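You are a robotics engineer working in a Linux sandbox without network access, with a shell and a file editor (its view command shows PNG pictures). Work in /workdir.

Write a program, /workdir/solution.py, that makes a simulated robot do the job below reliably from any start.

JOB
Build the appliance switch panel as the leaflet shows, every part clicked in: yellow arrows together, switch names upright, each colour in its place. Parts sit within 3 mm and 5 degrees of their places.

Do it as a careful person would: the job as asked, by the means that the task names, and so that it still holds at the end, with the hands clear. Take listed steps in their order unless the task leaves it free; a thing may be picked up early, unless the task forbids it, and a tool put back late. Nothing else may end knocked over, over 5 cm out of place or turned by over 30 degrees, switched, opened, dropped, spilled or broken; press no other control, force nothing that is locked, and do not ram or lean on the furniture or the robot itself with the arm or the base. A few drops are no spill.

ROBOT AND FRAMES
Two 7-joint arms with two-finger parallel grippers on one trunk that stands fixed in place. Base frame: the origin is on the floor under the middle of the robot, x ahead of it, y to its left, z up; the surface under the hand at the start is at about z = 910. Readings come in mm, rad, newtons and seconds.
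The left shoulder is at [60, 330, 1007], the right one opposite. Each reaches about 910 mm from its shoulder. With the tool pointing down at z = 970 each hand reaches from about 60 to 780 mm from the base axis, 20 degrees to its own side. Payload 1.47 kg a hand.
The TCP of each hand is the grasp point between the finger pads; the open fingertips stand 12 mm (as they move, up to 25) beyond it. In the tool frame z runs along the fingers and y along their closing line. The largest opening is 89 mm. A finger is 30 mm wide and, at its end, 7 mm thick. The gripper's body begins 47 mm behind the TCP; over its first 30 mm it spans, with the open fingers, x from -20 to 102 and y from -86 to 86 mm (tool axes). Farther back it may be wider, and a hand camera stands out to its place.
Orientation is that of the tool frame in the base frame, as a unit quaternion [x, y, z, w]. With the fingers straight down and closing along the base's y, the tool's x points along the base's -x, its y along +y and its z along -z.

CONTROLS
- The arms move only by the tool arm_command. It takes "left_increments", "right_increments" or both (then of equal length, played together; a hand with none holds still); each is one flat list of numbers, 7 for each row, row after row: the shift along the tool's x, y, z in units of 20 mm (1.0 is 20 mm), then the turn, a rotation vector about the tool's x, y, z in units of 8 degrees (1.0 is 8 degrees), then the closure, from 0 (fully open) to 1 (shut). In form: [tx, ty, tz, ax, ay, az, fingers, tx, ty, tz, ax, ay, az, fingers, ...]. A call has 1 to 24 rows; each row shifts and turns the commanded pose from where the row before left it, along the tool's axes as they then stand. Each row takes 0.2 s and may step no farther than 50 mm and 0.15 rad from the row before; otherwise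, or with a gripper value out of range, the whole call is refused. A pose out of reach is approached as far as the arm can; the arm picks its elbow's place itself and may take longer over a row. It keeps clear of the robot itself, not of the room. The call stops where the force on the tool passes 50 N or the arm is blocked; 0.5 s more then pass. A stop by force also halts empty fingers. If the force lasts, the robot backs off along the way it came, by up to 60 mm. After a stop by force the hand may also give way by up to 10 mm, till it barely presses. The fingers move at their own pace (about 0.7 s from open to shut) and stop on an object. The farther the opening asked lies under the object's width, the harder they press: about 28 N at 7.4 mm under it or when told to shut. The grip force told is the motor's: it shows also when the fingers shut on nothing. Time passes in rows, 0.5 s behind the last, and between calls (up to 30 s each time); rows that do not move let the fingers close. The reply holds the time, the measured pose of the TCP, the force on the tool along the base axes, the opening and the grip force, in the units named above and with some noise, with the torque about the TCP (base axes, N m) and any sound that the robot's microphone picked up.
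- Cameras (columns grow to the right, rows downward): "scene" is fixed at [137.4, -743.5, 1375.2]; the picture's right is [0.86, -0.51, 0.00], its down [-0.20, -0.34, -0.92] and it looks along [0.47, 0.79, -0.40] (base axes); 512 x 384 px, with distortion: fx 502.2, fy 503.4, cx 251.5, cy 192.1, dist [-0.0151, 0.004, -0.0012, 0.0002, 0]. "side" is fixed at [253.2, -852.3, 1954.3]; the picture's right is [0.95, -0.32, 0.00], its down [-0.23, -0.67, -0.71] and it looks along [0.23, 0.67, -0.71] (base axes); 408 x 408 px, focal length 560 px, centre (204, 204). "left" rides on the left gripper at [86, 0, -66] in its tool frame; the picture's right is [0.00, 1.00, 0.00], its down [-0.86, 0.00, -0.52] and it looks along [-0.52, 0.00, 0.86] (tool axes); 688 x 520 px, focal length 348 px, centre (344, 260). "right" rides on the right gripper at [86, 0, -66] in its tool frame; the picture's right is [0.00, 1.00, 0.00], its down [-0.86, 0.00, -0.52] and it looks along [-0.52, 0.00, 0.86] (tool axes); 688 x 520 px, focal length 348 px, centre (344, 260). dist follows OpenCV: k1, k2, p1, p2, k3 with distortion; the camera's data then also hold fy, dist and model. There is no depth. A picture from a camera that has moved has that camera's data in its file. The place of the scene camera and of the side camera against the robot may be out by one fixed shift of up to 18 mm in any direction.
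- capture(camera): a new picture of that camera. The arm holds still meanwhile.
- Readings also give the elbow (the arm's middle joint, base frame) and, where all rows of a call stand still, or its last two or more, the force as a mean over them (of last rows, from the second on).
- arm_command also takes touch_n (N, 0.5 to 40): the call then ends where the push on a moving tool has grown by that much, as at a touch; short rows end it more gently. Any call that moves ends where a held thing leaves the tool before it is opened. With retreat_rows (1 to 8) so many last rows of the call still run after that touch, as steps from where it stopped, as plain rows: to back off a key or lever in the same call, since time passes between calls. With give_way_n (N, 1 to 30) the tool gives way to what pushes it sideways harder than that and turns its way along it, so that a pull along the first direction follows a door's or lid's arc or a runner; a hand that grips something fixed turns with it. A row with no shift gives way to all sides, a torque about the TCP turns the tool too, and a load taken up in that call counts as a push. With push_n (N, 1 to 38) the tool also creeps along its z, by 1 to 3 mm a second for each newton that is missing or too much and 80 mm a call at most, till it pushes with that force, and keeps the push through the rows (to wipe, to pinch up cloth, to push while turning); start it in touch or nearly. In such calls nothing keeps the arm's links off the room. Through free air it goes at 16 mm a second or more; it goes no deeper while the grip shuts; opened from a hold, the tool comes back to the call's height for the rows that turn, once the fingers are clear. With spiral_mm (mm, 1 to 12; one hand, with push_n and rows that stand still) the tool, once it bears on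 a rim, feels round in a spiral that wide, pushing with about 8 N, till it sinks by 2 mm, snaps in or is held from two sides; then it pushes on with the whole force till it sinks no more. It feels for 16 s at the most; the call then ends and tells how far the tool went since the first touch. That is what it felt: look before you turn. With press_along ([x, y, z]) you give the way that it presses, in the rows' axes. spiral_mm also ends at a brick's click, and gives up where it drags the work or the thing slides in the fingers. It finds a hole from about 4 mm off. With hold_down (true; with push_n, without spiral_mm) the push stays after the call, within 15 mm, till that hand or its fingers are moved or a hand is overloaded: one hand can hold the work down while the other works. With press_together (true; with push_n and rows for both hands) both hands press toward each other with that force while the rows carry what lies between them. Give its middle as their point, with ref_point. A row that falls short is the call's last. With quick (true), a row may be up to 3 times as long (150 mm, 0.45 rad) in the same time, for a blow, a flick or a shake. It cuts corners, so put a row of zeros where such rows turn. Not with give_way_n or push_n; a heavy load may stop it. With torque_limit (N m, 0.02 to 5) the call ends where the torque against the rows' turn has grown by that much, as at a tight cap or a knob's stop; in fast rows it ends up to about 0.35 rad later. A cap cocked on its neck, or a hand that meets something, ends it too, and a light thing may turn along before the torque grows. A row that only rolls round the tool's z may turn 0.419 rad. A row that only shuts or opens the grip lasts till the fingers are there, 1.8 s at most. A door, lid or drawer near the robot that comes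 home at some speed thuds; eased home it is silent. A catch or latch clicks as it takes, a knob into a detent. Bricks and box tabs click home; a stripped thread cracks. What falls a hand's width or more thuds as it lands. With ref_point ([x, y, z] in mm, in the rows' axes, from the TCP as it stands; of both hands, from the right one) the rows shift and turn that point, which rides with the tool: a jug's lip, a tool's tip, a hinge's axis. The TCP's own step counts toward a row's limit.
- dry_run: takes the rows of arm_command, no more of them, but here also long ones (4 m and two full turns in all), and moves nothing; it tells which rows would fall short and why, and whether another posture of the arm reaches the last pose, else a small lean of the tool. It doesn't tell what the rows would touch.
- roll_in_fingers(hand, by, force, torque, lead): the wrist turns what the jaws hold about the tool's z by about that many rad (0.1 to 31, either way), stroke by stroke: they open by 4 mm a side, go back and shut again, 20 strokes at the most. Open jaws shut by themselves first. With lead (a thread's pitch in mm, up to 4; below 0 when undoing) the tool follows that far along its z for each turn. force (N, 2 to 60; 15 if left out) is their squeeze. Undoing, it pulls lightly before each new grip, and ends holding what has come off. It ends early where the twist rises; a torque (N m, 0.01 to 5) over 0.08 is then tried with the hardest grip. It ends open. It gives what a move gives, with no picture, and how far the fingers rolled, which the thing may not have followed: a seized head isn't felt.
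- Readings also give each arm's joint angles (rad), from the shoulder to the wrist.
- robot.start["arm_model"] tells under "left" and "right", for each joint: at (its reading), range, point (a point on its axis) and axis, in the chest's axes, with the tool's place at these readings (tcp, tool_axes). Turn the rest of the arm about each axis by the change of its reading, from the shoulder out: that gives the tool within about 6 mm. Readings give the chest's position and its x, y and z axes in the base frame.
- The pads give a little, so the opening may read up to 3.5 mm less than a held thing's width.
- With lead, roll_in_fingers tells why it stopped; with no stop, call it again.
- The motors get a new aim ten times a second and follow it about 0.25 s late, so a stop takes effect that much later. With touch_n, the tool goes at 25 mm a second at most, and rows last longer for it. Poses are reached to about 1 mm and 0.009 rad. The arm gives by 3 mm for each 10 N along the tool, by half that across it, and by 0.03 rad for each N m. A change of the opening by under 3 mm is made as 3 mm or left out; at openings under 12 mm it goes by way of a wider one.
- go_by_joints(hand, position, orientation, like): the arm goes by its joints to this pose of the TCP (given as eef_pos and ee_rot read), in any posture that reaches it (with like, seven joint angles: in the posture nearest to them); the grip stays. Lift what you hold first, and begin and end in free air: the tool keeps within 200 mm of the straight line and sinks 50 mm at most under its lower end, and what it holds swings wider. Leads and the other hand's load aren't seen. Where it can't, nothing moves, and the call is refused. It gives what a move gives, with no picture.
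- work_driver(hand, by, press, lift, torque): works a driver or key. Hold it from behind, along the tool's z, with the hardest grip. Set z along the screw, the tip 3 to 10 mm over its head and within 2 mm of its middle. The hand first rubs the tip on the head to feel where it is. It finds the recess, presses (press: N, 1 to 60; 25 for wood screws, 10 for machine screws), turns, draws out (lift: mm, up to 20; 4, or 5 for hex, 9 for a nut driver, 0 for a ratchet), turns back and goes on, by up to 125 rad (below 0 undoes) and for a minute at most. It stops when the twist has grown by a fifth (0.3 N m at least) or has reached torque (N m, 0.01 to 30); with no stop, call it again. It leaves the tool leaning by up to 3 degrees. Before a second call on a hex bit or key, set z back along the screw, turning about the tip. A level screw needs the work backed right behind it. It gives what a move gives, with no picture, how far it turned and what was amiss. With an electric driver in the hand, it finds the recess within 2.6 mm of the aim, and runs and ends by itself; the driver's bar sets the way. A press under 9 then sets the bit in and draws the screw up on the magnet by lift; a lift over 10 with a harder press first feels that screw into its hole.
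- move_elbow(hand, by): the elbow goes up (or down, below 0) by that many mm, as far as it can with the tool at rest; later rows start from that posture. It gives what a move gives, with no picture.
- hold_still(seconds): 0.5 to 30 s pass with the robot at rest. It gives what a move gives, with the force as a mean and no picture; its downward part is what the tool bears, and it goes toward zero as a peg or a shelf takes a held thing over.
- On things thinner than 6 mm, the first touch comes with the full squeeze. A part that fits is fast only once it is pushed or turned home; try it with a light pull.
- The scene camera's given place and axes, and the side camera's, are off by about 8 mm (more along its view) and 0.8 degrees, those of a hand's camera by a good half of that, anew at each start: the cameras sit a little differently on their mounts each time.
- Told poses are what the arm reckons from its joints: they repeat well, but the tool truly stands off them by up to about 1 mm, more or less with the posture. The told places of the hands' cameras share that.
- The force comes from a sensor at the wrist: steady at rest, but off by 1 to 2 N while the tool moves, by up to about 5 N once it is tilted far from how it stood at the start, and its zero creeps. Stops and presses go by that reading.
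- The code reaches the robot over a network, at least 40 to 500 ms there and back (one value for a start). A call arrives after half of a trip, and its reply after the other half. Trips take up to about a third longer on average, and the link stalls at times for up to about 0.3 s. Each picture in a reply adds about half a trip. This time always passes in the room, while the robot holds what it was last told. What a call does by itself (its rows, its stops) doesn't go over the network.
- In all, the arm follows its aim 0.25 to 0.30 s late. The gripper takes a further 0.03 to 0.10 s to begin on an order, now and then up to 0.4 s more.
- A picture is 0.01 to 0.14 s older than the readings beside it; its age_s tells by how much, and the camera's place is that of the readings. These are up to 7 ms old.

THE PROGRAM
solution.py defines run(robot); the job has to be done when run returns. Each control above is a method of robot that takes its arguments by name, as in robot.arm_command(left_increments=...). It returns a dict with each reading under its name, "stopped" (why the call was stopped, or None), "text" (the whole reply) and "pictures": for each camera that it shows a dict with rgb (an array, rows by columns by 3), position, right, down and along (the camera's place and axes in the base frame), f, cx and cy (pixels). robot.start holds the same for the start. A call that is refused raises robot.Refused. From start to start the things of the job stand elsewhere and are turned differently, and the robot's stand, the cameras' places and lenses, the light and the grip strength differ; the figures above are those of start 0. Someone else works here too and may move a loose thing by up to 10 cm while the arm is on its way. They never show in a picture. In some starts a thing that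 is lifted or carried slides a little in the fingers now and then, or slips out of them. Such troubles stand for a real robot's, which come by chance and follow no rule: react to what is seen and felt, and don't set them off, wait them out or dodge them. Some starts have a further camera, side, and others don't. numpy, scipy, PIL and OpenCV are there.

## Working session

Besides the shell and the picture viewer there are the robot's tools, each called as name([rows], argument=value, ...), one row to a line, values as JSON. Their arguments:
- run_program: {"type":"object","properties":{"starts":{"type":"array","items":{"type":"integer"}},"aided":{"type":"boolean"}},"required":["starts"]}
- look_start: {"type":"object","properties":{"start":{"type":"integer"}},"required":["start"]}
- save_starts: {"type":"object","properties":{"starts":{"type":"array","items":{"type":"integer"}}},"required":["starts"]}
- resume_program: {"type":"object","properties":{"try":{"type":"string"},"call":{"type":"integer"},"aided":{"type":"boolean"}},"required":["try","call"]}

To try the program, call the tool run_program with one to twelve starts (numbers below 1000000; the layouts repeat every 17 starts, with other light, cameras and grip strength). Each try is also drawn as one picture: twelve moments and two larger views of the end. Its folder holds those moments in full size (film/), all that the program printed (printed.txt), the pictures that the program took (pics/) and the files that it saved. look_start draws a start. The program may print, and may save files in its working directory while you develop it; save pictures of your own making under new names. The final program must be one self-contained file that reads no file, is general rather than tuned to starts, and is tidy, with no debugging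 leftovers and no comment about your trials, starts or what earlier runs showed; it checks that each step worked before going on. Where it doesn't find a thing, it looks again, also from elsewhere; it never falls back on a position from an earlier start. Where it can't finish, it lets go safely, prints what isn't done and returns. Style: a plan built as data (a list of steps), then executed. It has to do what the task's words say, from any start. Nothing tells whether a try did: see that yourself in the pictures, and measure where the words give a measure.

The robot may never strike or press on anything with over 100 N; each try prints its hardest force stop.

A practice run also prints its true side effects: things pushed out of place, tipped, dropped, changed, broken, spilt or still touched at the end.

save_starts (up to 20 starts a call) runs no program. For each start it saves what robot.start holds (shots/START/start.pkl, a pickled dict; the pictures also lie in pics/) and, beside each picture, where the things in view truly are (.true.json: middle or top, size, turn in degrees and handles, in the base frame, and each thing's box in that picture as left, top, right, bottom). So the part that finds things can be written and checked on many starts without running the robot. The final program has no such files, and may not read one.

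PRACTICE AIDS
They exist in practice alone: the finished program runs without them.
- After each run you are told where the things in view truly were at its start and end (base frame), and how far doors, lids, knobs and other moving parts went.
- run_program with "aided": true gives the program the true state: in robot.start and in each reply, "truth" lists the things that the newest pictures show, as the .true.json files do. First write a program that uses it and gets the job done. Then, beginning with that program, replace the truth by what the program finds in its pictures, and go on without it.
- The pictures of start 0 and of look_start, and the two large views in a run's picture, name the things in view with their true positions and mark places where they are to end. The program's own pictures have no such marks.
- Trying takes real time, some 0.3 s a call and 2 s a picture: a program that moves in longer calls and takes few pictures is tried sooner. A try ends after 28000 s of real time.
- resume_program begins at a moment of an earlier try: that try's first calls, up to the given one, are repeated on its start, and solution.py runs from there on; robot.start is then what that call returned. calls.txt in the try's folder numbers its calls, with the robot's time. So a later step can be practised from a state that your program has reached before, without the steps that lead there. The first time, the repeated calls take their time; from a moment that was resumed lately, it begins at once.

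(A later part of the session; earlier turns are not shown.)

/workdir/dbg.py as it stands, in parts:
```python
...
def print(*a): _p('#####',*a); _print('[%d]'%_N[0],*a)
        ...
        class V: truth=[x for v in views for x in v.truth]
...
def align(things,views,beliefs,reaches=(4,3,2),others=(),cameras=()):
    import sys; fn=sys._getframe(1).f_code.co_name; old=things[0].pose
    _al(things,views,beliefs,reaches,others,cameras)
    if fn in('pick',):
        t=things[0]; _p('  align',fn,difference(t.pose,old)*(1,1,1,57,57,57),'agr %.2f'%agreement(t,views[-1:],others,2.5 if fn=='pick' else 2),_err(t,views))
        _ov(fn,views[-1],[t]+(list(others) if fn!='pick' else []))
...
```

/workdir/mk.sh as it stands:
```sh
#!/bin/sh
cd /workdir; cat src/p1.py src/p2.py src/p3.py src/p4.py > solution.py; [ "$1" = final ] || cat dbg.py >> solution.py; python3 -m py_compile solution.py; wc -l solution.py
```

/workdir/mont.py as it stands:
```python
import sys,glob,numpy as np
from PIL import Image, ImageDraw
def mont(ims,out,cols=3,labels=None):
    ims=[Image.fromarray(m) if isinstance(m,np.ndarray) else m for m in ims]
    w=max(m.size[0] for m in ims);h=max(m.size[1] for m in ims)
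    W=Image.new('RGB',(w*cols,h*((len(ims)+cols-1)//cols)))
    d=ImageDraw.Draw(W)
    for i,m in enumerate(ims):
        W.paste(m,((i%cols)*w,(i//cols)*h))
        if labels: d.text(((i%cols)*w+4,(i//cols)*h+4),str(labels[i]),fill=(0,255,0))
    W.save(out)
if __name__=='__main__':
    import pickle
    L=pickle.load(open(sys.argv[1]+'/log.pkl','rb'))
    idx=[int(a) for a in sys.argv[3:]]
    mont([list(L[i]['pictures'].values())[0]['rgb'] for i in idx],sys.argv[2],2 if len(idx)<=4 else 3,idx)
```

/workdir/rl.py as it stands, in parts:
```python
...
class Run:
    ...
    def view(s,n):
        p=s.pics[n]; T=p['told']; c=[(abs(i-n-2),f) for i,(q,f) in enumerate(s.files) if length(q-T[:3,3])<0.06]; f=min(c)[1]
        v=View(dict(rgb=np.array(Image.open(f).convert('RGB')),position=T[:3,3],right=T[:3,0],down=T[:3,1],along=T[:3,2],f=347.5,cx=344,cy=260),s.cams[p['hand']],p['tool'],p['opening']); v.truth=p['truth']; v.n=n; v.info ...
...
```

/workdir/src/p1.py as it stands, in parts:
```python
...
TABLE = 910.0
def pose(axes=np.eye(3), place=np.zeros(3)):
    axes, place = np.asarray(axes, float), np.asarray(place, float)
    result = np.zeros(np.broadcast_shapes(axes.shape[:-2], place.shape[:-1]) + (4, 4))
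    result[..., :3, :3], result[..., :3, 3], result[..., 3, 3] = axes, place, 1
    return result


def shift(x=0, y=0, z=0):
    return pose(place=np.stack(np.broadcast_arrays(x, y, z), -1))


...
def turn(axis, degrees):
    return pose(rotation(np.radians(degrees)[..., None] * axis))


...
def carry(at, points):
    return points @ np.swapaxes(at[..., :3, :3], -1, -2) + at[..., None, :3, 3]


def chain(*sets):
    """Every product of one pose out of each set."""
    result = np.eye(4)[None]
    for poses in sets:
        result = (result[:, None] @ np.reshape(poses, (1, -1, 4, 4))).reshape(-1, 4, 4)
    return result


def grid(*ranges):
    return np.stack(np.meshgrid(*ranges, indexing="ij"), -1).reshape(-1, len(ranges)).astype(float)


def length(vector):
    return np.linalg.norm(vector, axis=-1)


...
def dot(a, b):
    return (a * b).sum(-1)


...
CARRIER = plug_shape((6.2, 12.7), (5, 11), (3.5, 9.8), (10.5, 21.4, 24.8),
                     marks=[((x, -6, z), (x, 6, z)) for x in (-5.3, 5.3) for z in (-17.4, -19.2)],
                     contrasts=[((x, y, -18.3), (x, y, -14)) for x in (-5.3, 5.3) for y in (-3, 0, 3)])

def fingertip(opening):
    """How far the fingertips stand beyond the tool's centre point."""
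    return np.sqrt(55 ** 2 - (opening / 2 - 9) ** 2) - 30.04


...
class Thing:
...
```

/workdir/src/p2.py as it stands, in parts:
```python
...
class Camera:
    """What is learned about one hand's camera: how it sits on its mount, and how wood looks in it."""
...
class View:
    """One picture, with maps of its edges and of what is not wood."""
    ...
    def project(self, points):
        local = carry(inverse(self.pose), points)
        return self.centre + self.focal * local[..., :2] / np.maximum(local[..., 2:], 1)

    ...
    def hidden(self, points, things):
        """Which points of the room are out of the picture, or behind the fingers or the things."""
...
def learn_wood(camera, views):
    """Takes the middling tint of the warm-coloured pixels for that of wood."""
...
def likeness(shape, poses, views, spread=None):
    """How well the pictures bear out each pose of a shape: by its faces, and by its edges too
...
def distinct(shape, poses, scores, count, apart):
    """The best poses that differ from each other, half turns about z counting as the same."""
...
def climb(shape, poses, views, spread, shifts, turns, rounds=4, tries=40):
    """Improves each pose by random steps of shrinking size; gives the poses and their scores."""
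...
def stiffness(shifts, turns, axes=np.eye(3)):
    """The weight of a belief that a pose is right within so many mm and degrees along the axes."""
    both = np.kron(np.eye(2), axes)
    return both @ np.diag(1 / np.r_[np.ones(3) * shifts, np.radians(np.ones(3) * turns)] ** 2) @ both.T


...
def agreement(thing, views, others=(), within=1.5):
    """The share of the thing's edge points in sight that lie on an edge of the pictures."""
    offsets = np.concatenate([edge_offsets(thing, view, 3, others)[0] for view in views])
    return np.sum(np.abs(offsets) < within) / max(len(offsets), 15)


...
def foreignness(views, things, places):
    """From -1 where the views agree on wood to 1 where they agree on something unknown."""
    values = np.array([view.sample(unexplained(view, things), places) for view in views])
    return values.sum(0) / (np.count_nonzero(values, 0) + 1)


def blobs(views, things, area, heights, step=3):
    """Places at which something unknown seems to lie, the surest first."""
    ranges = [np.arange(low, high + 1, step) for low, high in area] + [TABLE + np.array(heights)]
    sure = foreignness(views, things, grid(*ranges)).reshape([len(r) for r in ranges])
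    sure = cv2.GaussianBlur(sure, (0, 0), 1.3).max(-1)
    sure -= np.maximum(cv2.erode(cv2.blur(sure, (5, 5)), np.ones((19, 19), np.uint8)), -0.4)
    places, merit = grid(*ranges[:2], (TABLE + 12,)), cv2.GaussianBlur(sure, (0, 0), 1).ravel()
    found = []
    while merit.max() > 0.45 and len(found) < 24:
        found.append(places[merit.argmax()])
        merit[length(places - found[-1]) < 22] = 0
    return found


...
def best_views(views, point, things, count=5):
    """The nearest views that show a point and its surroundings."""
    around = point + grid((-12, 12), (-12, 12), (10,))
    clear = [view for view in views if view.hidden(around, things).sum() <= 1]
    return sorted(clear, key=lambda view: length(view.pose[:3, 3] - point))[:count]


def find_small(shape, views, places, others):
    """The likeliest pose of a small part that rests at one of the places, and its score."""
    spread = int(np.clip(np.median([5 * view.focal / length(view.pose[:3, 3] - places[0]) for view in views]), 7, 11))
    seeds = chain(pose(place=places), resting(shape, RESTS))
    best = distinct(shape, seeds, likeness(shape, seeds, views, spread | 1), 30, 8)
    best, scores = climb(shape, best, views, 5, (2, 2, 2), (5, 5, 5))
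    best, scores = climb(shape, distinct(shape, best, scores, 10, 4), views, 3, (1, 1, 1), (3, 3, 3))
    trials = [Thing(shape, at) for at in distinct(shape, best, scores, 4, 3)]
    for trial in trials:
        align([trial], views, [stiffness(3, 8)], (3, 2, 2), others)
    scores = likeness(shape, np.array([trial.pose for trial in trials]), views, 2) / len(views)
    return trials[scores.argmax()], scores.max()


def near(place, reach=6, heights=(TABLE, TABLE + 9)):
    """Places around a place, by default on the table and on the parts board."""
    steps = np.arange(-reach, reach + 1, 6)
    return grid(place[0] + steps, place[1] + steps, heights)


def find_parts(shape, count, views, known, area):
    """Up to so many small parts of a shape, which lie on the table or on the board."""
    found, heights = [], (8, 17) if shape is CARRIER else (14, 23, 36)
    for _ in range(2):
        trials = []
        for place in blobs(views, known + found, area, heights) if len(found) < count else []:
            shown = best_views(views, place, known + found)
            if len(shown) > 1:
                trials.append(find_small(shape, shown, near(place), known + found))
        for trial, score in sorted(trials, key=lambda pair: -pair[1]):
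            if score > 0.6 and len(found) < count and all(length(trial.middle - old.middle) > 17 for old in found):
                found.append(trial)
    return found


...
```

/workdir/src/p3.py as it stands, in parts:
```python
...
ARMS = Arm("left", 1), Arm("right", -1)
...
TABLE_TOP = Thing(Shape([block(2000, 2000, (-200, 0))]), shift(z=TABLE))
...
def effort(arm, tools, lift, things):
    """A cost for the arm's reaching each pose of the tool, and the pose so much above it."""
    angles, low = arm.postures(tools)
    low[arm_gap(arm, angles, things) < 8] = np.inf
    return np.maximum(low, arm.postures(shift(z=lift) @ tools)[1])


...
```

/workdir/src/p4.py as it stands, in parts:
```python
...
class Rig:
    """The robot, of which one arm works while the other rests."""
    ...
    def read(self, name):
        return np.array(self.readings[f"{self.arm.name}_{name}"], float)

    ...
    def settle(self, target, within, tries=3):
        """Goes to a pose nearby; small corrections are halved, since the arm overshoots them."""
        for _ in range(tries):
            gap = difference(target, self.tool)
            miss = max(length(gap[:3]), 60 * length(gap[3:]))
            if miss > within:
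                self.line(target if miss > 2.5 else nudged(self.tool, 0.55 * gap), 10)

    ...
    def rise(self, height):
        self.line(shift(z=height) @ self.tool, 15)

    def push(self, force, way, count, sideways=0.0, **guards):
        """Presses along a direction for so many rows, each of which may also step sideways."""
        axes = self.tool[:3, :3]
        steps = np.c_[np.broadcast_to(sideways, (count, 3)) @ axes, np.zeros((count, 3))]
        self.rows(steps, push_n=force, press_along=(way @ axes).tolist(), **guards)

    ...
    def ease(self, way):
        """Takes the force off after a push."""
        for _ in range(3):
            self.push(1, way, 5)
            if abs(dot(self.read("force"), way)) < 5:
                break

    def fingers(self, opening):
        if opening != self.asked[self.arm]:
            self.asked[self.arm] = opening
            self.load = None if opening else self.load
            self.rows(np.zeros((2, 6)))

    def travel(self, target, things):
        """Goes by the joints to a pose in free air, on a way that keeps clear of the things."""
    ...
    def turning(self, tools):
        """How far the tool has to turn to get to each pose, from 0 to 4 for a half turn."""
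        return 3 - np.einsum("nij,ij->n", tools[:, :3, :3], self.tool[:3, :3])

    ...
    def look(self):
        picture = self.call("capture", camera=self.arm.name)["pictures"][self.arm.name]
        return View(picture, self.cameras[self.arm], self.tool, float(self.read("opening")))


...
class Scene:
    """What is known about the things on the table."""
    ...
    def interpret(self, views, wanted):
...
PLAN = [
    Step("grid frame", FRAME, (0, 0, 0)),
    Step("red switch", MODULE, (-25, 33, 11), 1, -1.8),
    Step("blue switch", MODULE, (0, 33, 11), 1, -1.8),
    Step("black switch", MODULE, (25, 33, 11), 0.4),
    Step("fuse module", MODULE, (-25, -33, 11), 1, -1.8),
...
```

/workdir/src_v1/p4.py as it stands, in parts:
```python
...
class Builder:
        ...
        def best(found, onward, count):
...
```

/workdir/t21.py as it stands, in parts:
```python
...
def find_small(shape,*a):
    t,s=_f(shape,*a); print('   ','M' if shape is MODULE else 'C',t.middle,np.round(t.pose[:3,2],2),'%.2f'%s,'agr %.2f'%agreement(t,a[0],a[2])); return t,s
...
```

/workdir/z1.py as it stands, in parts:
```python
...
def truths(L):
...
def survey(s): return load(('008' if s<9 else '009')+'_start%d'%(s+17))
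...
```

View /workdir/v/m.png

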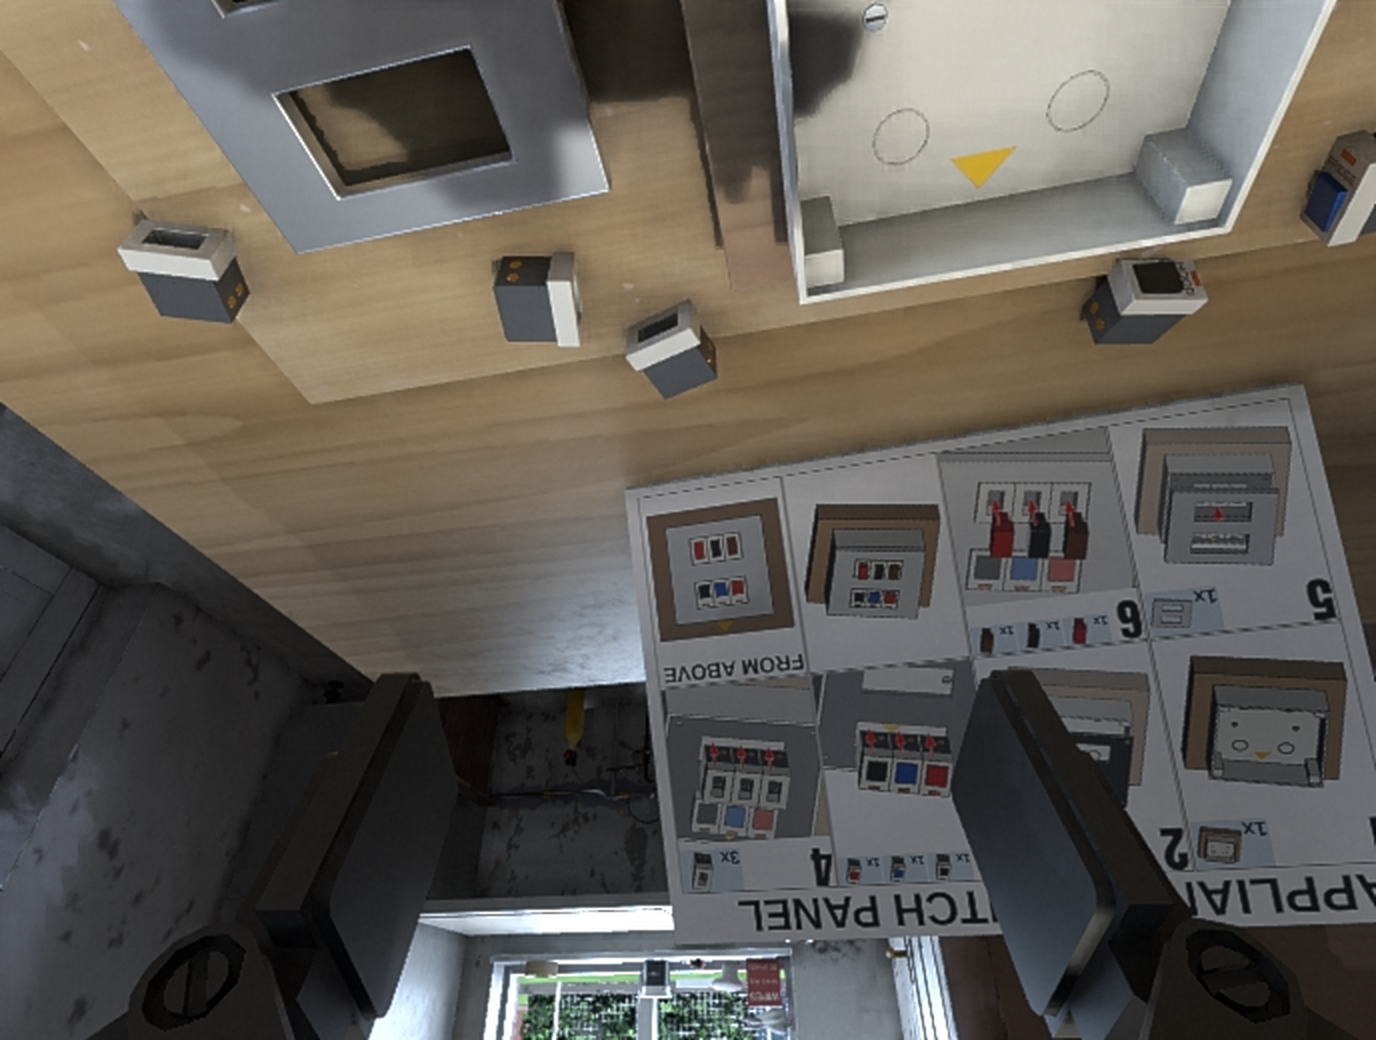

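```bash
cd /workdir && export OMP_NUM_THREADS=1 OPENBLAS_NUM_THREADS=1 && cat t10.py; cat > t22.py <<'E'
from rl import *
R=Run(18); ims=[]
for p in R.pics[-32:]:
    for t in p['truth']:
        if 'carrier' in t['name'] and t['tilt']<10 and length(p['told'][:3,3]-t['centre'])<200:
            v=R.view(p['n']); q=v.project(np.array([t['centre']]))[0]
            ims.append(Image.fromarray(v.rgb).crop((int(q[0])-60,int(q[1])-60,int(q[0])+60,int(q[1])+60)).resize((240,240),Image.LANCZOS))
mont(ims[:21],'v/m.png',7)
E
python3 t22.py
```

```text
# offline: interpret + plan every move of the job on the saved surveys
import time,sys,pickle
exec(''.join(open(f'src/p{i}.py').read() for i in(1,2,3,4)))
from z1 import truths,survey
np.set_printoptions(precision=1,suppress=True,linewidth=200)
class R: start={}
def scene_for(s):
    b=Builder(R); L=survey(s); V=[]
    for l in L[2:11]+L[12:21]+L[:2]:
        h,p=list(l['pictures'].items())[0]; st=l['state']
        V.append(View(p,b.rig.cameras[ARMS[h=='right']],pose(Rotation.from_quat(st[h+'_ee_rot']).as_matrix(),st[h+'_eef_pos']),st[h+'_opening']))
    for c in b.rig.cameras.values(): learn_wood(c,[v for v in V if v.camera is c])
    b.scene.interpret(V,[x.shape for x in PLAN]); T=truths(L); sc=b.scene
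    sc.read_name(sc.loose[0],V)
    for t in sc.loose[2:]:
        k=min((k for k in T if 'module' in k or 'carrier' in k),key=lambda k:length(t.middle-T[k]['centre'])); t.name=k.replace('switch module','switch').rstrip('012')
    B=T['switch parts board']; t=T['switch leaflet']; l=inverse(shift(*t['centre'][:2],910)@turn(Z,t['yaw']))@sc.fixtures[1].pose
    print(s,'board',sc.fixtures[0].pose[:2,3]-B['centre'][:2],round(heading(sc.fixtures[0].pose)-B['yaw'],1),'leaflet',l[:3,3],round(heading(l),1),'spots',len(sc.spots),len(sc.loose),'box yaw',round(heading(sc.panel.pose)-T['back box block']['yaw']),flush=True)
    ix=lambda sh:[FRAME,PLATE,MODULE,CARRIER,BOX,BOARD,LEAFLET].index(sh)
    pickle.dump(([(ix(t.shape),t.pose,t.name) for t in [sc.panel]+sc.fixtures+sc.loose],sc.spots),open(f'v/scene{s}.pkl','wb'))
if __name__=='__main__':
    for s in map(int,sys.argv[1:]): scene_for(s)
```

View /workdir/v/m.png

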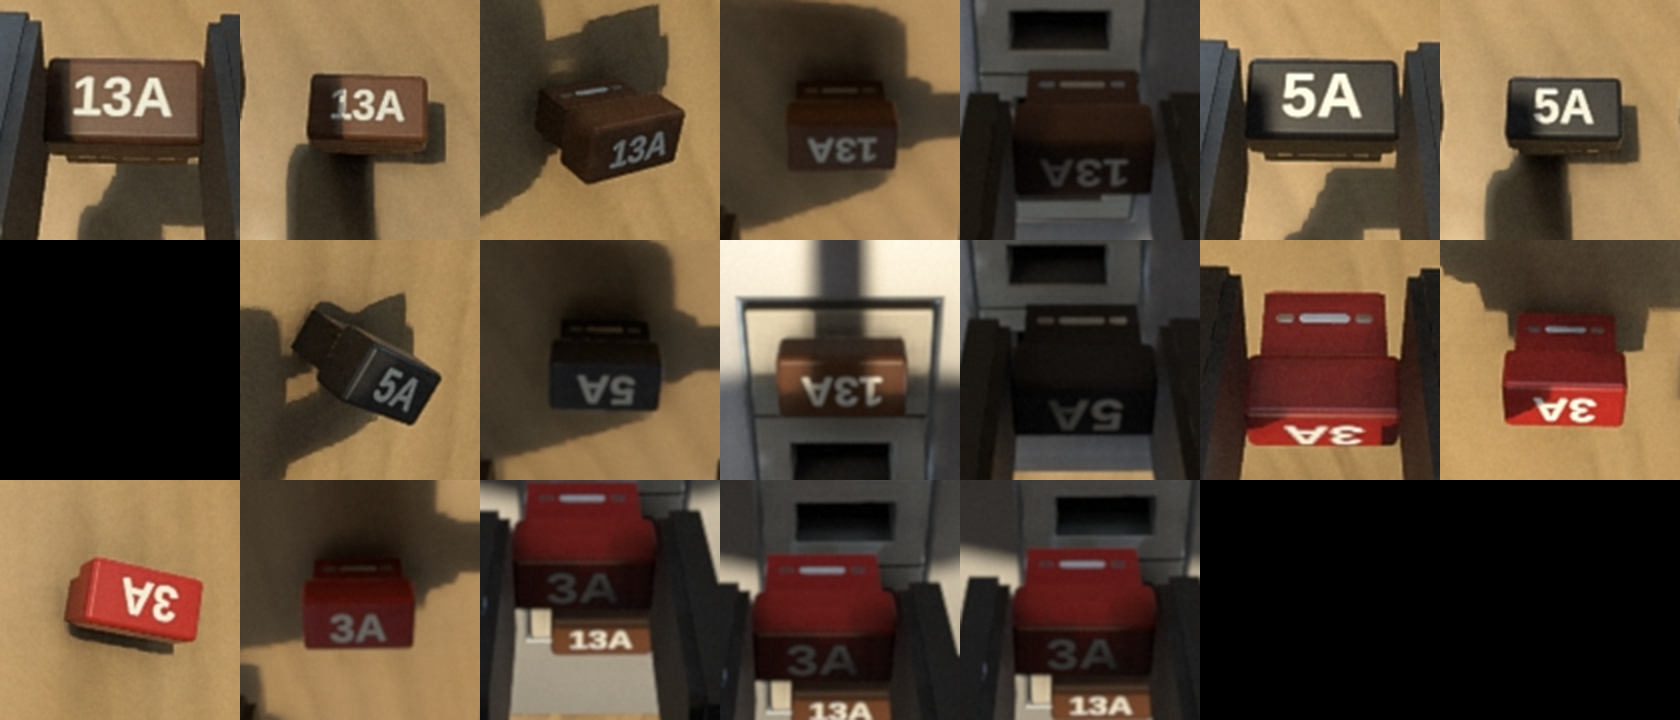

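```bash
cd /workdir && rm -rf src_v2 && cp -r src src_v2 && python3 - <<'E'
import re
def sub(f,a,b):
    s=open(f).read(); assert s.count(a)==1,(f,a,s.count(a)); open(f,'w').write(s.replace(a,b))
sub('src/p2.py','''    """Places at which something unknown seems to lie, the surest first."""
    ranges = [np.arange(low, high + 1, step) for low, high in area] + [TABLE + np.array(heights)]
    sure = foreignness(views, things, grid(*ranges)).reshape([len(r) for r in ranges])
    sure = cv2.GaussianBlur(sure, (0, 0), 1.3).max(-1)
    sure -= np.maximum(cv2.erode(cv2.blur(sure, (5, 5)), np.ones((19, 19), np.uint8)), -0.4)
    places, merit = grid(*ranges[:2], (TABLE + 12,)), cv2.GaussianBlur(sure, (0, 0), 1).ravel()
''','''    """Places at which something small and unknown seems to lie, the surest first."""
    ranges = [np.arange(low - 12 * step, high + 12 * step, step) for low, high in area] + [TABLE + np.array(heights)]
    sure = foreignness(views, things, grid(*ranges)).reshape([len(r) for r in ranges])
    sure = cv2.GaussianBlur(sure, (0, 0), 1.3).max(-1)
    sure -= np.maximum(cv2.morphologyEx(sure, cv2.MORPH_OPEN, np.ones((21, 21), np.uint8)), -0.4)
    places = grid(ranges[0][12:-12], ranges[1][12:-12], (TABLE + 12,))
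    merit = cv2.GaussianBlur(sure, (0, 0), 1)[12:-12, 12:-12].ravel()
''')
sub('src/p1.py','''                     contrasts=[((x, y, -18.3), (x, y, -14)) for x in (-5.3, 5.3) for y in (-3, 0, 3)])''',
'''                     contrasts=[((x, y, -18.3), (x, y, -14)) for x in (-5.3, 5.3) for y in (-3, -1, 1, 3)]
                     + [((x, y, 0), (x, 10.5 * np.sign(y), 0)) for x in (-1.5, 1.5) for y in (-3, 3)])''')
E
cat > t23.py <<'E'
# survey regression: small parts found vs truth
import time,sys,pickle
import rl; from rl import *
from z1 import truths,survey
def views_for(s):
    if s.isdigit():
        cams={a:Camera() for a in ARMS}; L=survey(int(s)); V=[]
        for l in L[2:11]+L[12:21]+L[:2]:
            h,p=list(l['pictures'].items())[0]; st=l['state']
            V.append(View(p,cams[ARMS[h=='right']],pose(Rotation.from_quat(st[h+'_ee_rot']).as_matrix(),st[h+'_eef_pos']),st[h+'_opening']))
        for c in cams.values(): learn_wood(c,[v for v in V if v.camera is c])
        return cams,V,truths(L)
    R=Run(s); V=[R.view(i) for i in range(20)]; T={}
    for c in R.cams.values(): c.mount=np.eye(4)
    for v in V:
        for t in v.truth: T[t['name']+str(tuple(np.round(np.array(t['centre'])/9)))]=t
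    return {a:R.cams[a.name] for a in ARMS},V,T
_b=blobs; NB=[]
def bl(*a,**k):
    r=_b(*a,**k); NB.append(len(r)); return r
rl.blobs=bl
for s in sys.argv[1:]:
    t0=time.time(); cams,V,T=views_for(s); NB.clear()
    class G: cameras=cams
    S=Scene(G); S.interpret(V,[x.shape for x in PLAN]); out=[]
    for k,t in T.items():
        if 'module' in k or 'carrier' in k:
            p=min(S.loose[2:],key=lambda p:length(p.middle-t['centre'])); d=length(p.middle-t['centre']); tilt=np.degrees(np.arccos(np.clip(p.pose[2,2],-1,1)))
            if d>4 or abs(tilt-t['tilt'])>12 or (p.name and p.name not in k): out.append('%s d %.0f tilt %.0f/%d %s'%(k[:18],d,tilt,t['tilt'],p.name))
    print(s,len(S.loose),'blobs',NB,'%.0fs'%(time.time()-t0),out,flush=True)
E
export OMP_NUM_THREADS=1 OPENBLAS_NUM_THREADS=1; (python3 t23.py 019_start35 019_start37 019_start38 0 1 2 3 4 5 6 > v/a.txt 2>&1 &  python3 t23.py 7 8 9 10 11 12 13 14 15 16 > v/b.txt 2>&1; wait); cat v/a.txt v/b.txt
```

```text
019_start35 11 blobs [24, 9] 20s ['brown fuse carrier d 2 tilt 170/0 brown fuse carrier']
019_start37 11 blobs [24, 7] 22s []
019_start38 11 blobs [22, 6] 16s []
0 11 blobs [24, 3] 19s []
1 11 blobs [24, 9] 18s ['brown fuse carrier d 3 tilt 171/0 brown fuse carrier']
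2 11 blobs [24, 10] 18s []
3 11 blobs [24, 7] 19s []
4 11 blobs [18, 5] 15s []
5 11 blobs [24, 15] 16s []
6 11 blobs [24, 8] 16s []
7 11 blobs [24, 9] 17s []
8 11 blobs [18, 3] 17s []
9 11 blobs [24, 6] 18s []
10 11 blobs [20, 5] 18s []
11 11 blobs [21, 5] 15s []
12 11 blobs [24, 6] 18s []
13 11 blobs [24, 5] 18s []
14 11 blobs [24, 8] 17s []
15 11 blobs [24, 15] 17s []
16 11 blobs [24, 9] 16s []
```

```bash
cd /workdir && export OMP_NUM_THREADS=1 OPENBLAS_NUM_THREADS=1 && cat > t20.py <<'E'
from rl import *
R=Run('019_start35'); V=[R.view(i) for i in range(20)]
p=np.array([619,281,931.]); B=best_views(V,p,[])
t,s=find_small(CARRIER,B,near(p),[]); print(t.middle,t.pose[:3,2],s,agreement(t,B))
u=Thing(CARRIER,shift(619,281,943.8)@turn(Z,169)); align([u],B,[stiffness(3,8)],(3,2,2)); print(u.middle,u.pose[:3,2],likeness(CARRIER,u.pose[None],B,2)/len(B),agreement(u,B))
for x in (t,u): print([np.round([likeness(CARRIER,x.pose[None],[v])[0],likeness(CARRIER,x.pose[None],[v],2)[0]],2).tolist() for v in B])
ims=[]
for x in (t,u):
  for v in B:
    q=v.project(p[None])[0]; im=Image.fromarray(v.rgb).crop((int(q[0])-40,int(q[1])-40,int(q[0])+40,int(q[1])+40)).resize((320,320),Image.LANCZOS); a=np.array(im)
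    P=carry(x.pose,x.shape.points); ok=~v.hidden(P,[x])
    for w in (v.project(P)[ok]-q.astype(int)+40.5)*4: cv2.circle(a,(int(w[0]),int(w[1])),1,(0,255,0),-1)
    ims.append(Image.fromarray(a))
mont(ims,'v/m.png',5)
E
python3 t20.py
```

```text
[620.6 279.8 930.8] [ 0.2 -0.  -1. ] 0.8438072157134874 0.6420323325635104
[618.2 281.  931.1] [ 0. -0.  1.] [0.8] 0.8617363344051447
[[0.31, 0.94], [0.15, 0.96], [0.18, 0.58], [0.16, 0.74], [0.07, 1.0]]
[[0.24, 0.85], [0.19, 0.6], [0.35, 0.8], [0.2, 0.73], [0.26, 0.78]]
```

View /workdir/v/m.png

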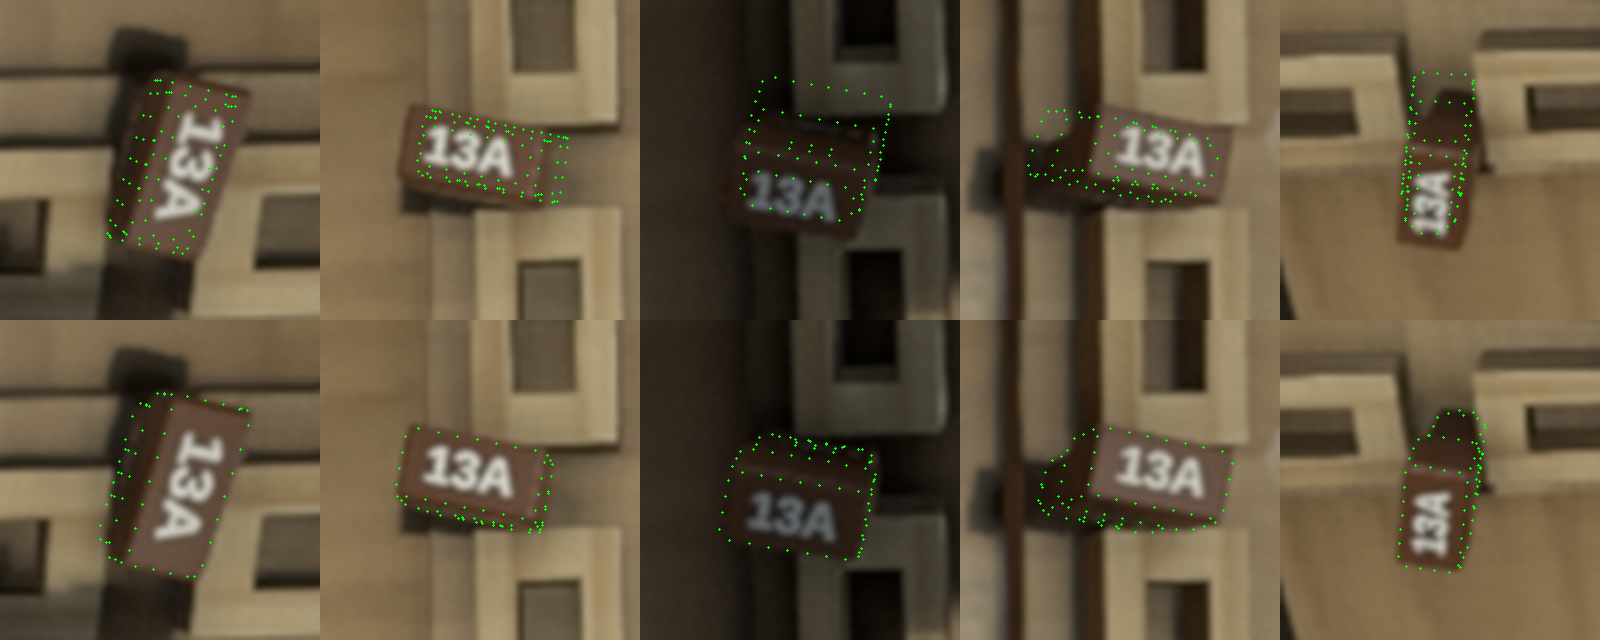

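```bash
cd /workdir && cat > ed.py <<'E'
def sub(f,a,b):
    s=open(f).read(); assert s.count(a)==1,(f,a,s.count(a)); open(f,'w').write(s.replace(a,b))
def between(f,a,z,b):
    s=open(f).read(); assert s.count(a)==1,(f,a,s.count(a)); i=s.index(a); j=s.index(z,i+len(a)); open(f,'w').write(s[:i]+b+s[j:])
E
python3 - <<'E'
from ed import *
sub('src/p2.py','''    trials = [Thing(shape, at) for at in distinct(shape, best, scores, 4, 3)]
    for trial in trials:
        align([trial], views, [stiffness(3, 8)], (3, 2, 2), others)
    scores = likeness(shape, np.array([trial.pose for trial in trials]), views, 2) / len(views)
    return trials[scores.argmax()], scores.max()
''','''    best = distinct(shape, best, scores, 4, 3)
    flipped = best[:2] @ pose(place=shape.middle) @ turn(X, 180) @ pose(place=-shape.middle)
    flipped = climb(shape, flipped, views, 3, (1, 1, 1), (4, 4, 4))[0]
    trials = [Thing(shape, at) for at in (*best, *flipped)]
    for trial in trials:
        align([trial], views, [stiffness(3, 8)], (3, 2, 2), others)
    scores = likeness(shape, np.array([trial.pose for trial in trials]), views, 2) / len(views)
    scores = (scores + [agreement(trial, views, others) for trial in trials]) / 2
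    return trials[scores.argmax()], scores.max()
''')
sub('src/p2.py','if score > 0.6 and len(found) < count','if score > 0.65 and len(found) < count')
sub('t23.py',"    print(s,len(S.loose)","    sc=sorted([round(x,2) for x in SC]); print(s,[x for x in sc if 0.52<x<0.85],len(S.loose)")
sub('t23.py',"rl.blobs=bl\n","rl.blobs=bl\nSC=[]; _f=find_small\ndef fs(*a):\n    r=_f(*a); SC.append(float(r[1])); return r\nrl.find_small=fs\n")
sub('t23.py',"NB.clear()","NB.clear(); SC.clear()")
E
export OMP_NUM_THREADS=1 OPENBLAS_NUM_THREADS=1; (python3 t23.py 019_start35 019_start37 019_start38 0 1 2 3 4 5 6 > v/a.txt 2>&1 &  python3 t23.py 7 8 9 10 11 12 13 14 15 16 > v/b.txt 2>&1; wait); cat v/a.txt v/b.txt
```

```text
019_start35 [0.69, 0.7, 0.81, 0.84] 11 blobs [24, 9] 19s []
019_start37 [0.61, 0.62, 0.7, 0.74, 0.82] 11 blobs [24, 7] 19s []
019_start38 [] 11 blobs [22, 6] 14s []
0 [0.53, 0.59, 0.64, 0.74, 0.78] 11 blobs [24, 3] 18s []
1 [0.7, 0.71, 0.72, 0.74, 0.81] 11 blobs [24, 9] 18s []
2 [0.54, 0.65] 11 blobs [24, 10] 18s []
3 [0.55, 0.81] 11 blobs [24, 7] 19s []
4 [0.69, 0.81] 11 blobs [18, 6] 15s []
5 [0.58, 0.66, 0.66] 11 blobs [24, 15] 16s []
6 [0.56] 11 blobs [24, 8] 17s []
7 [0.53, 0.55, 0.76] 11 blobs [24, 9] 17s []
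8 [0.54, 0.63, 0.66, 0.73] 11 blobs [18, 3] 16s []
9 [0.77] 11 blobs [24, 6] 17s []
10 [0.58, 0.64] 11 blobs [20, 5] 17s []
11 [0.63, 0.73, 0.79, 0.82] 11 blobs [22, 5] 16s []
12 [0.53, 0.56, 0.58, 0.71, 0.73, 0.74, 0.75, 0.82, 0.82] 11 blobs [24, 6] 19s []
13 [0.56, 0.63, 0.64, 0.65] 11 blobs [23, 5] 19s []
14 [0.53, 0.65] 11 blobs [24, 7] 17s []
15 [0.56, 0.64, 0.76, 0.76] 11 blobs [24, 13] 18s []
16 [0.53, 0.58, 0.64, 0.65, 0.67, 0.71, 0.74] 11 blobs [24, 10] 18s []
```

```bash
cd /workdir && cat > x1.py <<'E'

def run(robot):
    rig=Rig(robot); rig.asked[rig.arm]=45
    P=rig.tool[:3,3]
    if P[0]>600: box=shift(601.8,-66.5,1004)@turn(Z,-89); seat=(0,33,11); lean=np.array([-12,12])
    else: box=shift(458.6,21.8,1002.4)@turn(Z,-2)@turn(Y,-1.8); seat=(25,33,11); lean=np.array([0])
    down=-box[:3,2]
    spot=box@shift(*seat)
    tools=chain(spot,turn(Y,180+lean)@shift(x=15*np.sign(lean)),turn(Z,[0,180]),shift(z=-fingertip(32)))
    c=effort(rig.arm,tools,45,[TABLE_TOP])+0.1*rig.turning(tools); print(c)
    tool=tools[c.argmin()]
    rig.fingers(32)
    rig.travel(shift(z=45)@tool,[TABLE_TOP])
    rig.settle(shift(z=12)@tool,0.5)
    rig.push(6,down,12)
    print('height',dot(tool[:3,3]-rig.tool[:3,3],down))
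    for f in (12,17,22,26,30,34,38,38):
        if rig.clicked: break
        F=rig.read('force'); lat=F-down*dot(F,down)
        rig.push(f,down,5,lat/5/5)
    rig.ease(down); rig.rise(45); rig.fingers(89); rig.look()
E
cat src/p1.py src/p2.py src/p3.py src/p4.py x1.py dbg.py > solution.py
```

```text
(no output)
```

resume_program(try="runs/019_start37", call=448, aided=true)

```text
start 37: the program ran to its end; ended at 779 s after 15 calls; force stops 0; side effects: none; picture: runs/024_start37/film.png
truly, at the start (base frame, mm): back box block middle [456.0, 22.0, 960.0], turned -3.0 degrees; grid frame middle [521.0, 257.0, 935.0], turned -88.0 degrees; red switch module middle [652.0, 437.0, 922.0], turned 83.0 degrees; blue switch module middle [717.0, 84.0, 928.0], turned 3.0 degrees; black switch module middle [676.0, 215.0, 931.0], turned 50.0 degrees; fuse module middle [653.0, 38.0, 931.0], turned -14.0 degrees; fuse module middle [703.0, -157.0, 931.0], turned 120.0 degrees; fuse module middle [661.0, -321.0, 928.0], turned -88.0 degrees; face plate middle [537.0, -168.0, 938.0], turned -88.0 degrees; brown fuse carrier middle [507.0, 420.0, 921.0], turned 90.0 degrees; black fuse carrier middle [661.0, 362.0, 926.0], turned -144.0 degrees; red fuse carrier middle [600.0, 443.0, 917.0], turned -54.0 degrees; switch parts board middle [569.0, 48.0, 921.0], turned -88.0 degrees
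truly, at the end (base frame, mm): back box block middle [459.0, 22.0, 960.0], turned -2.0 degrees; grid frame middle [457.0, 22.0, 1000.0], turned -1.0 degrees; red switch module middle [433.0, 55.0, 996.0], turned -2.0 degrees; blue switch module middle [458.0, 55.0, 997.0], turned -2.0 degrees; black switch module middle [483.0, 54.0, 998.0], turned -2.0 degrees; fuse module middle [653.0, 38.0, 931.0], turned -14.0 degrees; fuse module middle [704.0, -158.0, 931.0], turned 120.0 degrees; fuse module middle [661.0, -322.0, 928.0], turned -88.0 degrees; face plate middle [538.0, -168.0, 938.0], turned -88.0 degrees; brown fuse carrier middle [507.0, 420.0, 921.0], turned 90.0 degrees; black fuse carrier middle [661.0, 362.0, 926.0], turned -144.0 degrees; red fuse carrier middle [600.0, 443.0, 917.0], turned -54.0 degrees; switch parts board middle [569.0, 48.0, 921.0], turned -88.0 degrees; switch leaflet middle [897.0, 88.0, 1043.0], turned -84.0 degrees
[0] [0.4 0. ]
[6] height 1.1791255072199442
calls [15, 1] real 49
```

resume_program(try="runs/019_start35", call=318, aided=true)

```text
start 35: the program ran to its end; ended at 626 s after 12 calls; force stops 0; side effects: none; picture: runs/025_start35/film.png
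truly, at the start (base frame, mm): back box block middle [601.0, -66.0, 961.0], turned -89.0 degrees; grid frame middle [572.0, 144.0, 935.0], turned -89.0 degrees; red switch module middle [751.0, 351.0, 922.0], turned 136.0 degrees; blue switch module middle [713.0, 113.0, 931.0], turned 95.0 degrees; black switch module middle [762.0, 36.0, 928.0], turned 1.0 degrees; fuse module middle [749.0, -199.0, 931.0], turned 17.0 degrees; fuse module middle [705.0, -258.0, 931.0], turned -101.0 degrees; fuse module middle [661.0, -415.0, 931.0], turned -20.0 degrees; face plate middle [581.0, -281.0, 938.0], turned -89.0 degrees; brown fuse carrier middle [619.0, 281.0, 931.0], turned 169.0 degrees; black fuse carrier middle [728.0, 232.0, 926.0], turned -32.0 degrees; red fuse carrier middle [611.0, 377.0, 917.0], turned 121.0 degrees; switch parts board middle [616.0, -66.0, 921.0], turned -89.0 degrees
truly, at the end (base frame, mm): back box block middle [602.0, -67.0, 961.0], turned -89.0 degrees; grid frame middle [602.0, -67.0, 1002.0], turned -89.0 degrees; red switch module middle [635.0, -41.0, 998.0], turned -89.0 degrees; blue switch module middle [635.0, -66.0, 998.0], turned -89.0 degrees; black switch module middle [763.0, 37.0, 928.0], turned 1.0 degrees; fuse module middle [749.0, -199.0, 931.0], turned 17.0 degrees; fuse module middle [705.0, -258.0, 931.0], turned -101.0 degrees; fuse module middle [661.0, -415.0, 931.0], turned -20.0 degrees; face plate middle [581.0, -281.0, 938.0], turned -89.0 degrees; brown fuse carrier middle [619.0, 281.0, 931.0], turned 169.0 degrees; black fuse carrier middle [729.0, 232.0, 926.0], turned -32.0 degrees; red fuse carrier middle [611.0, 377.0, 917.0], turned 121.0 degrees; switch parts board middle [617.0, -65.0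, 921.0], turned -89.0 degrees; switch leaflet middle [961.0, -45.0, 1043.0], turned -87.0 degrees
[0] [inf inf 0.8 0.4]
[4] height 1.204259742663453
calls [12, 1] real 48
```

```bash
cd /workdir && cat runs/024_*/dbg.txt runs/025_*/dbg.txt| cut -c1-200
```

```text
   1 ##### [0.4 0. ]
   2     c1 r arm 2  [ 485.    52.6 1065.3] F [-0.1 -0.3  0.1] o 31.8   
   3     c2 r go_   [ 484.    54.  1083.1] F [ 0.1  0.1 -0.4] o 31.8   dq 0.04
   5     c3 r arm 4  [ 483.5   53.8 1051.2] F [ 0.1 -0.1  0.2] o 31.8   
   6     c4 r arm 1  [ 483.3   53.9 1051.2] F [ 0.1 -0.2  0.4] o 31.8   
   7     c5 r arm 1  [ 483.3   54.3 1051. ] F [-0.3  0.3  0.5] o 31.8   
  14     c6 r arm 12 {'push_n': 6} [ 484.9   54.6 1039.9] F [-0.4 -0.6  5.7] o 31.8   
  14 ##### height 1.1791255072199442
  20     c7 r arm 5 {'push_n': 12} [ 485.    54.5 1039.5] F [-0.1 -0.5 11.5] o 32.9   
  27     c8 r arm 5 {'push_n': 17} [ 485.1   54.2 1039.9] F [-1.9 -2.4 17.5] o 28.9   
  32     c9 r arm 5 {'push_n': 22} [ 485.1   54.4 1039.7] F [-2.7 -3.4 22.5] o 29.6   
  37     c10 r arm 5 {'push_n': 26} [ 485.1   54.4 1039.5] F [-2.9 -3.  26.6] o 29.6   
  40     c11 r arm 5 {'push_n': 30} [ 484.3   53.4 1039. ] F [-1.   0.2  1.7] o 32.9 right hand): the held thing left the tool; the commanded pose is now the ['heard: snap'] 
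  44     c12 r arm 5 {'push_n': 1} [ 484.5   53.1 1039.1] F [-0.7  0.3  0.9] o 32.9   
  47     c13 r arm 4  [ 484.9   53.4 1083.8] F [ 0.  -0.1  0.1] o 32.9   
  48     c14 r arm 2  [ 484.9   53.4 1083.9] F [-0.2 -0.3  0. ] o 88.8   
  49     c15 PIC 0
   2 ##### [inf inf 0.8 0.4]
   4     c1 r arm 2  [ 634.3  -67.8 1065.3] F [-0.3 -0.3  0.6] o 32.0   
   6     c2 r go_   [ 633.9  -56.2 1087.1] F [-0.2 -0.4  0.6] o 32.0   dq 0.01
   8     c3 r arm 4  [ 635.   -56.3 1054.4] F [-0.7 -0.3  0.9] o 32.0   
  15     c4 r arm 12 {'push_n': 6} [ 635.2  -55.7 1043.3] F [-1.  -0.6  5.8] o 32.0   
  15 ##### height 1.204259742663453
  20     c5 r arm 5 {'push_n': 12} [ 635.   -55.8 1043.2] F [-1.4 -0.2 11. ] o 32.3   
  24     c6 r arm 5 {'push_n': 17} [ 635.1  -55.7 1042.9] F [-2.2 -0.5 16.5] o 32.6   
  30     c7 r arm 5 {'push_n': 22} [ 633.9  -55.9 1042.7] F [-4.2 -0.9 21.5] o 31.6   
  38     c8 r arm 5 {'push_n': 26} [ 632.7  -56.  1042.1] F [0.7 0.1 2. ] o 32.3 right hand): the held thing left the tool; the commanded pose is now the ['heard: snap'] 
  42     c9 r arm 5 {'push_n': 1} [ 631.7  -56.  1041.9] F [-0.6 -0.5  1.2] o 32.3   
  45     c10 r arm 4  [ 631.6  -55.8 1087.2] F [-0.2 -0.3  0.2] o 32.3   
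  47     c11 r arm 2  [ 631.5  -55.9 1087.5] F [-0.3 -0.1  0.3] o 88.7   
  48     c12 PIC 0
```

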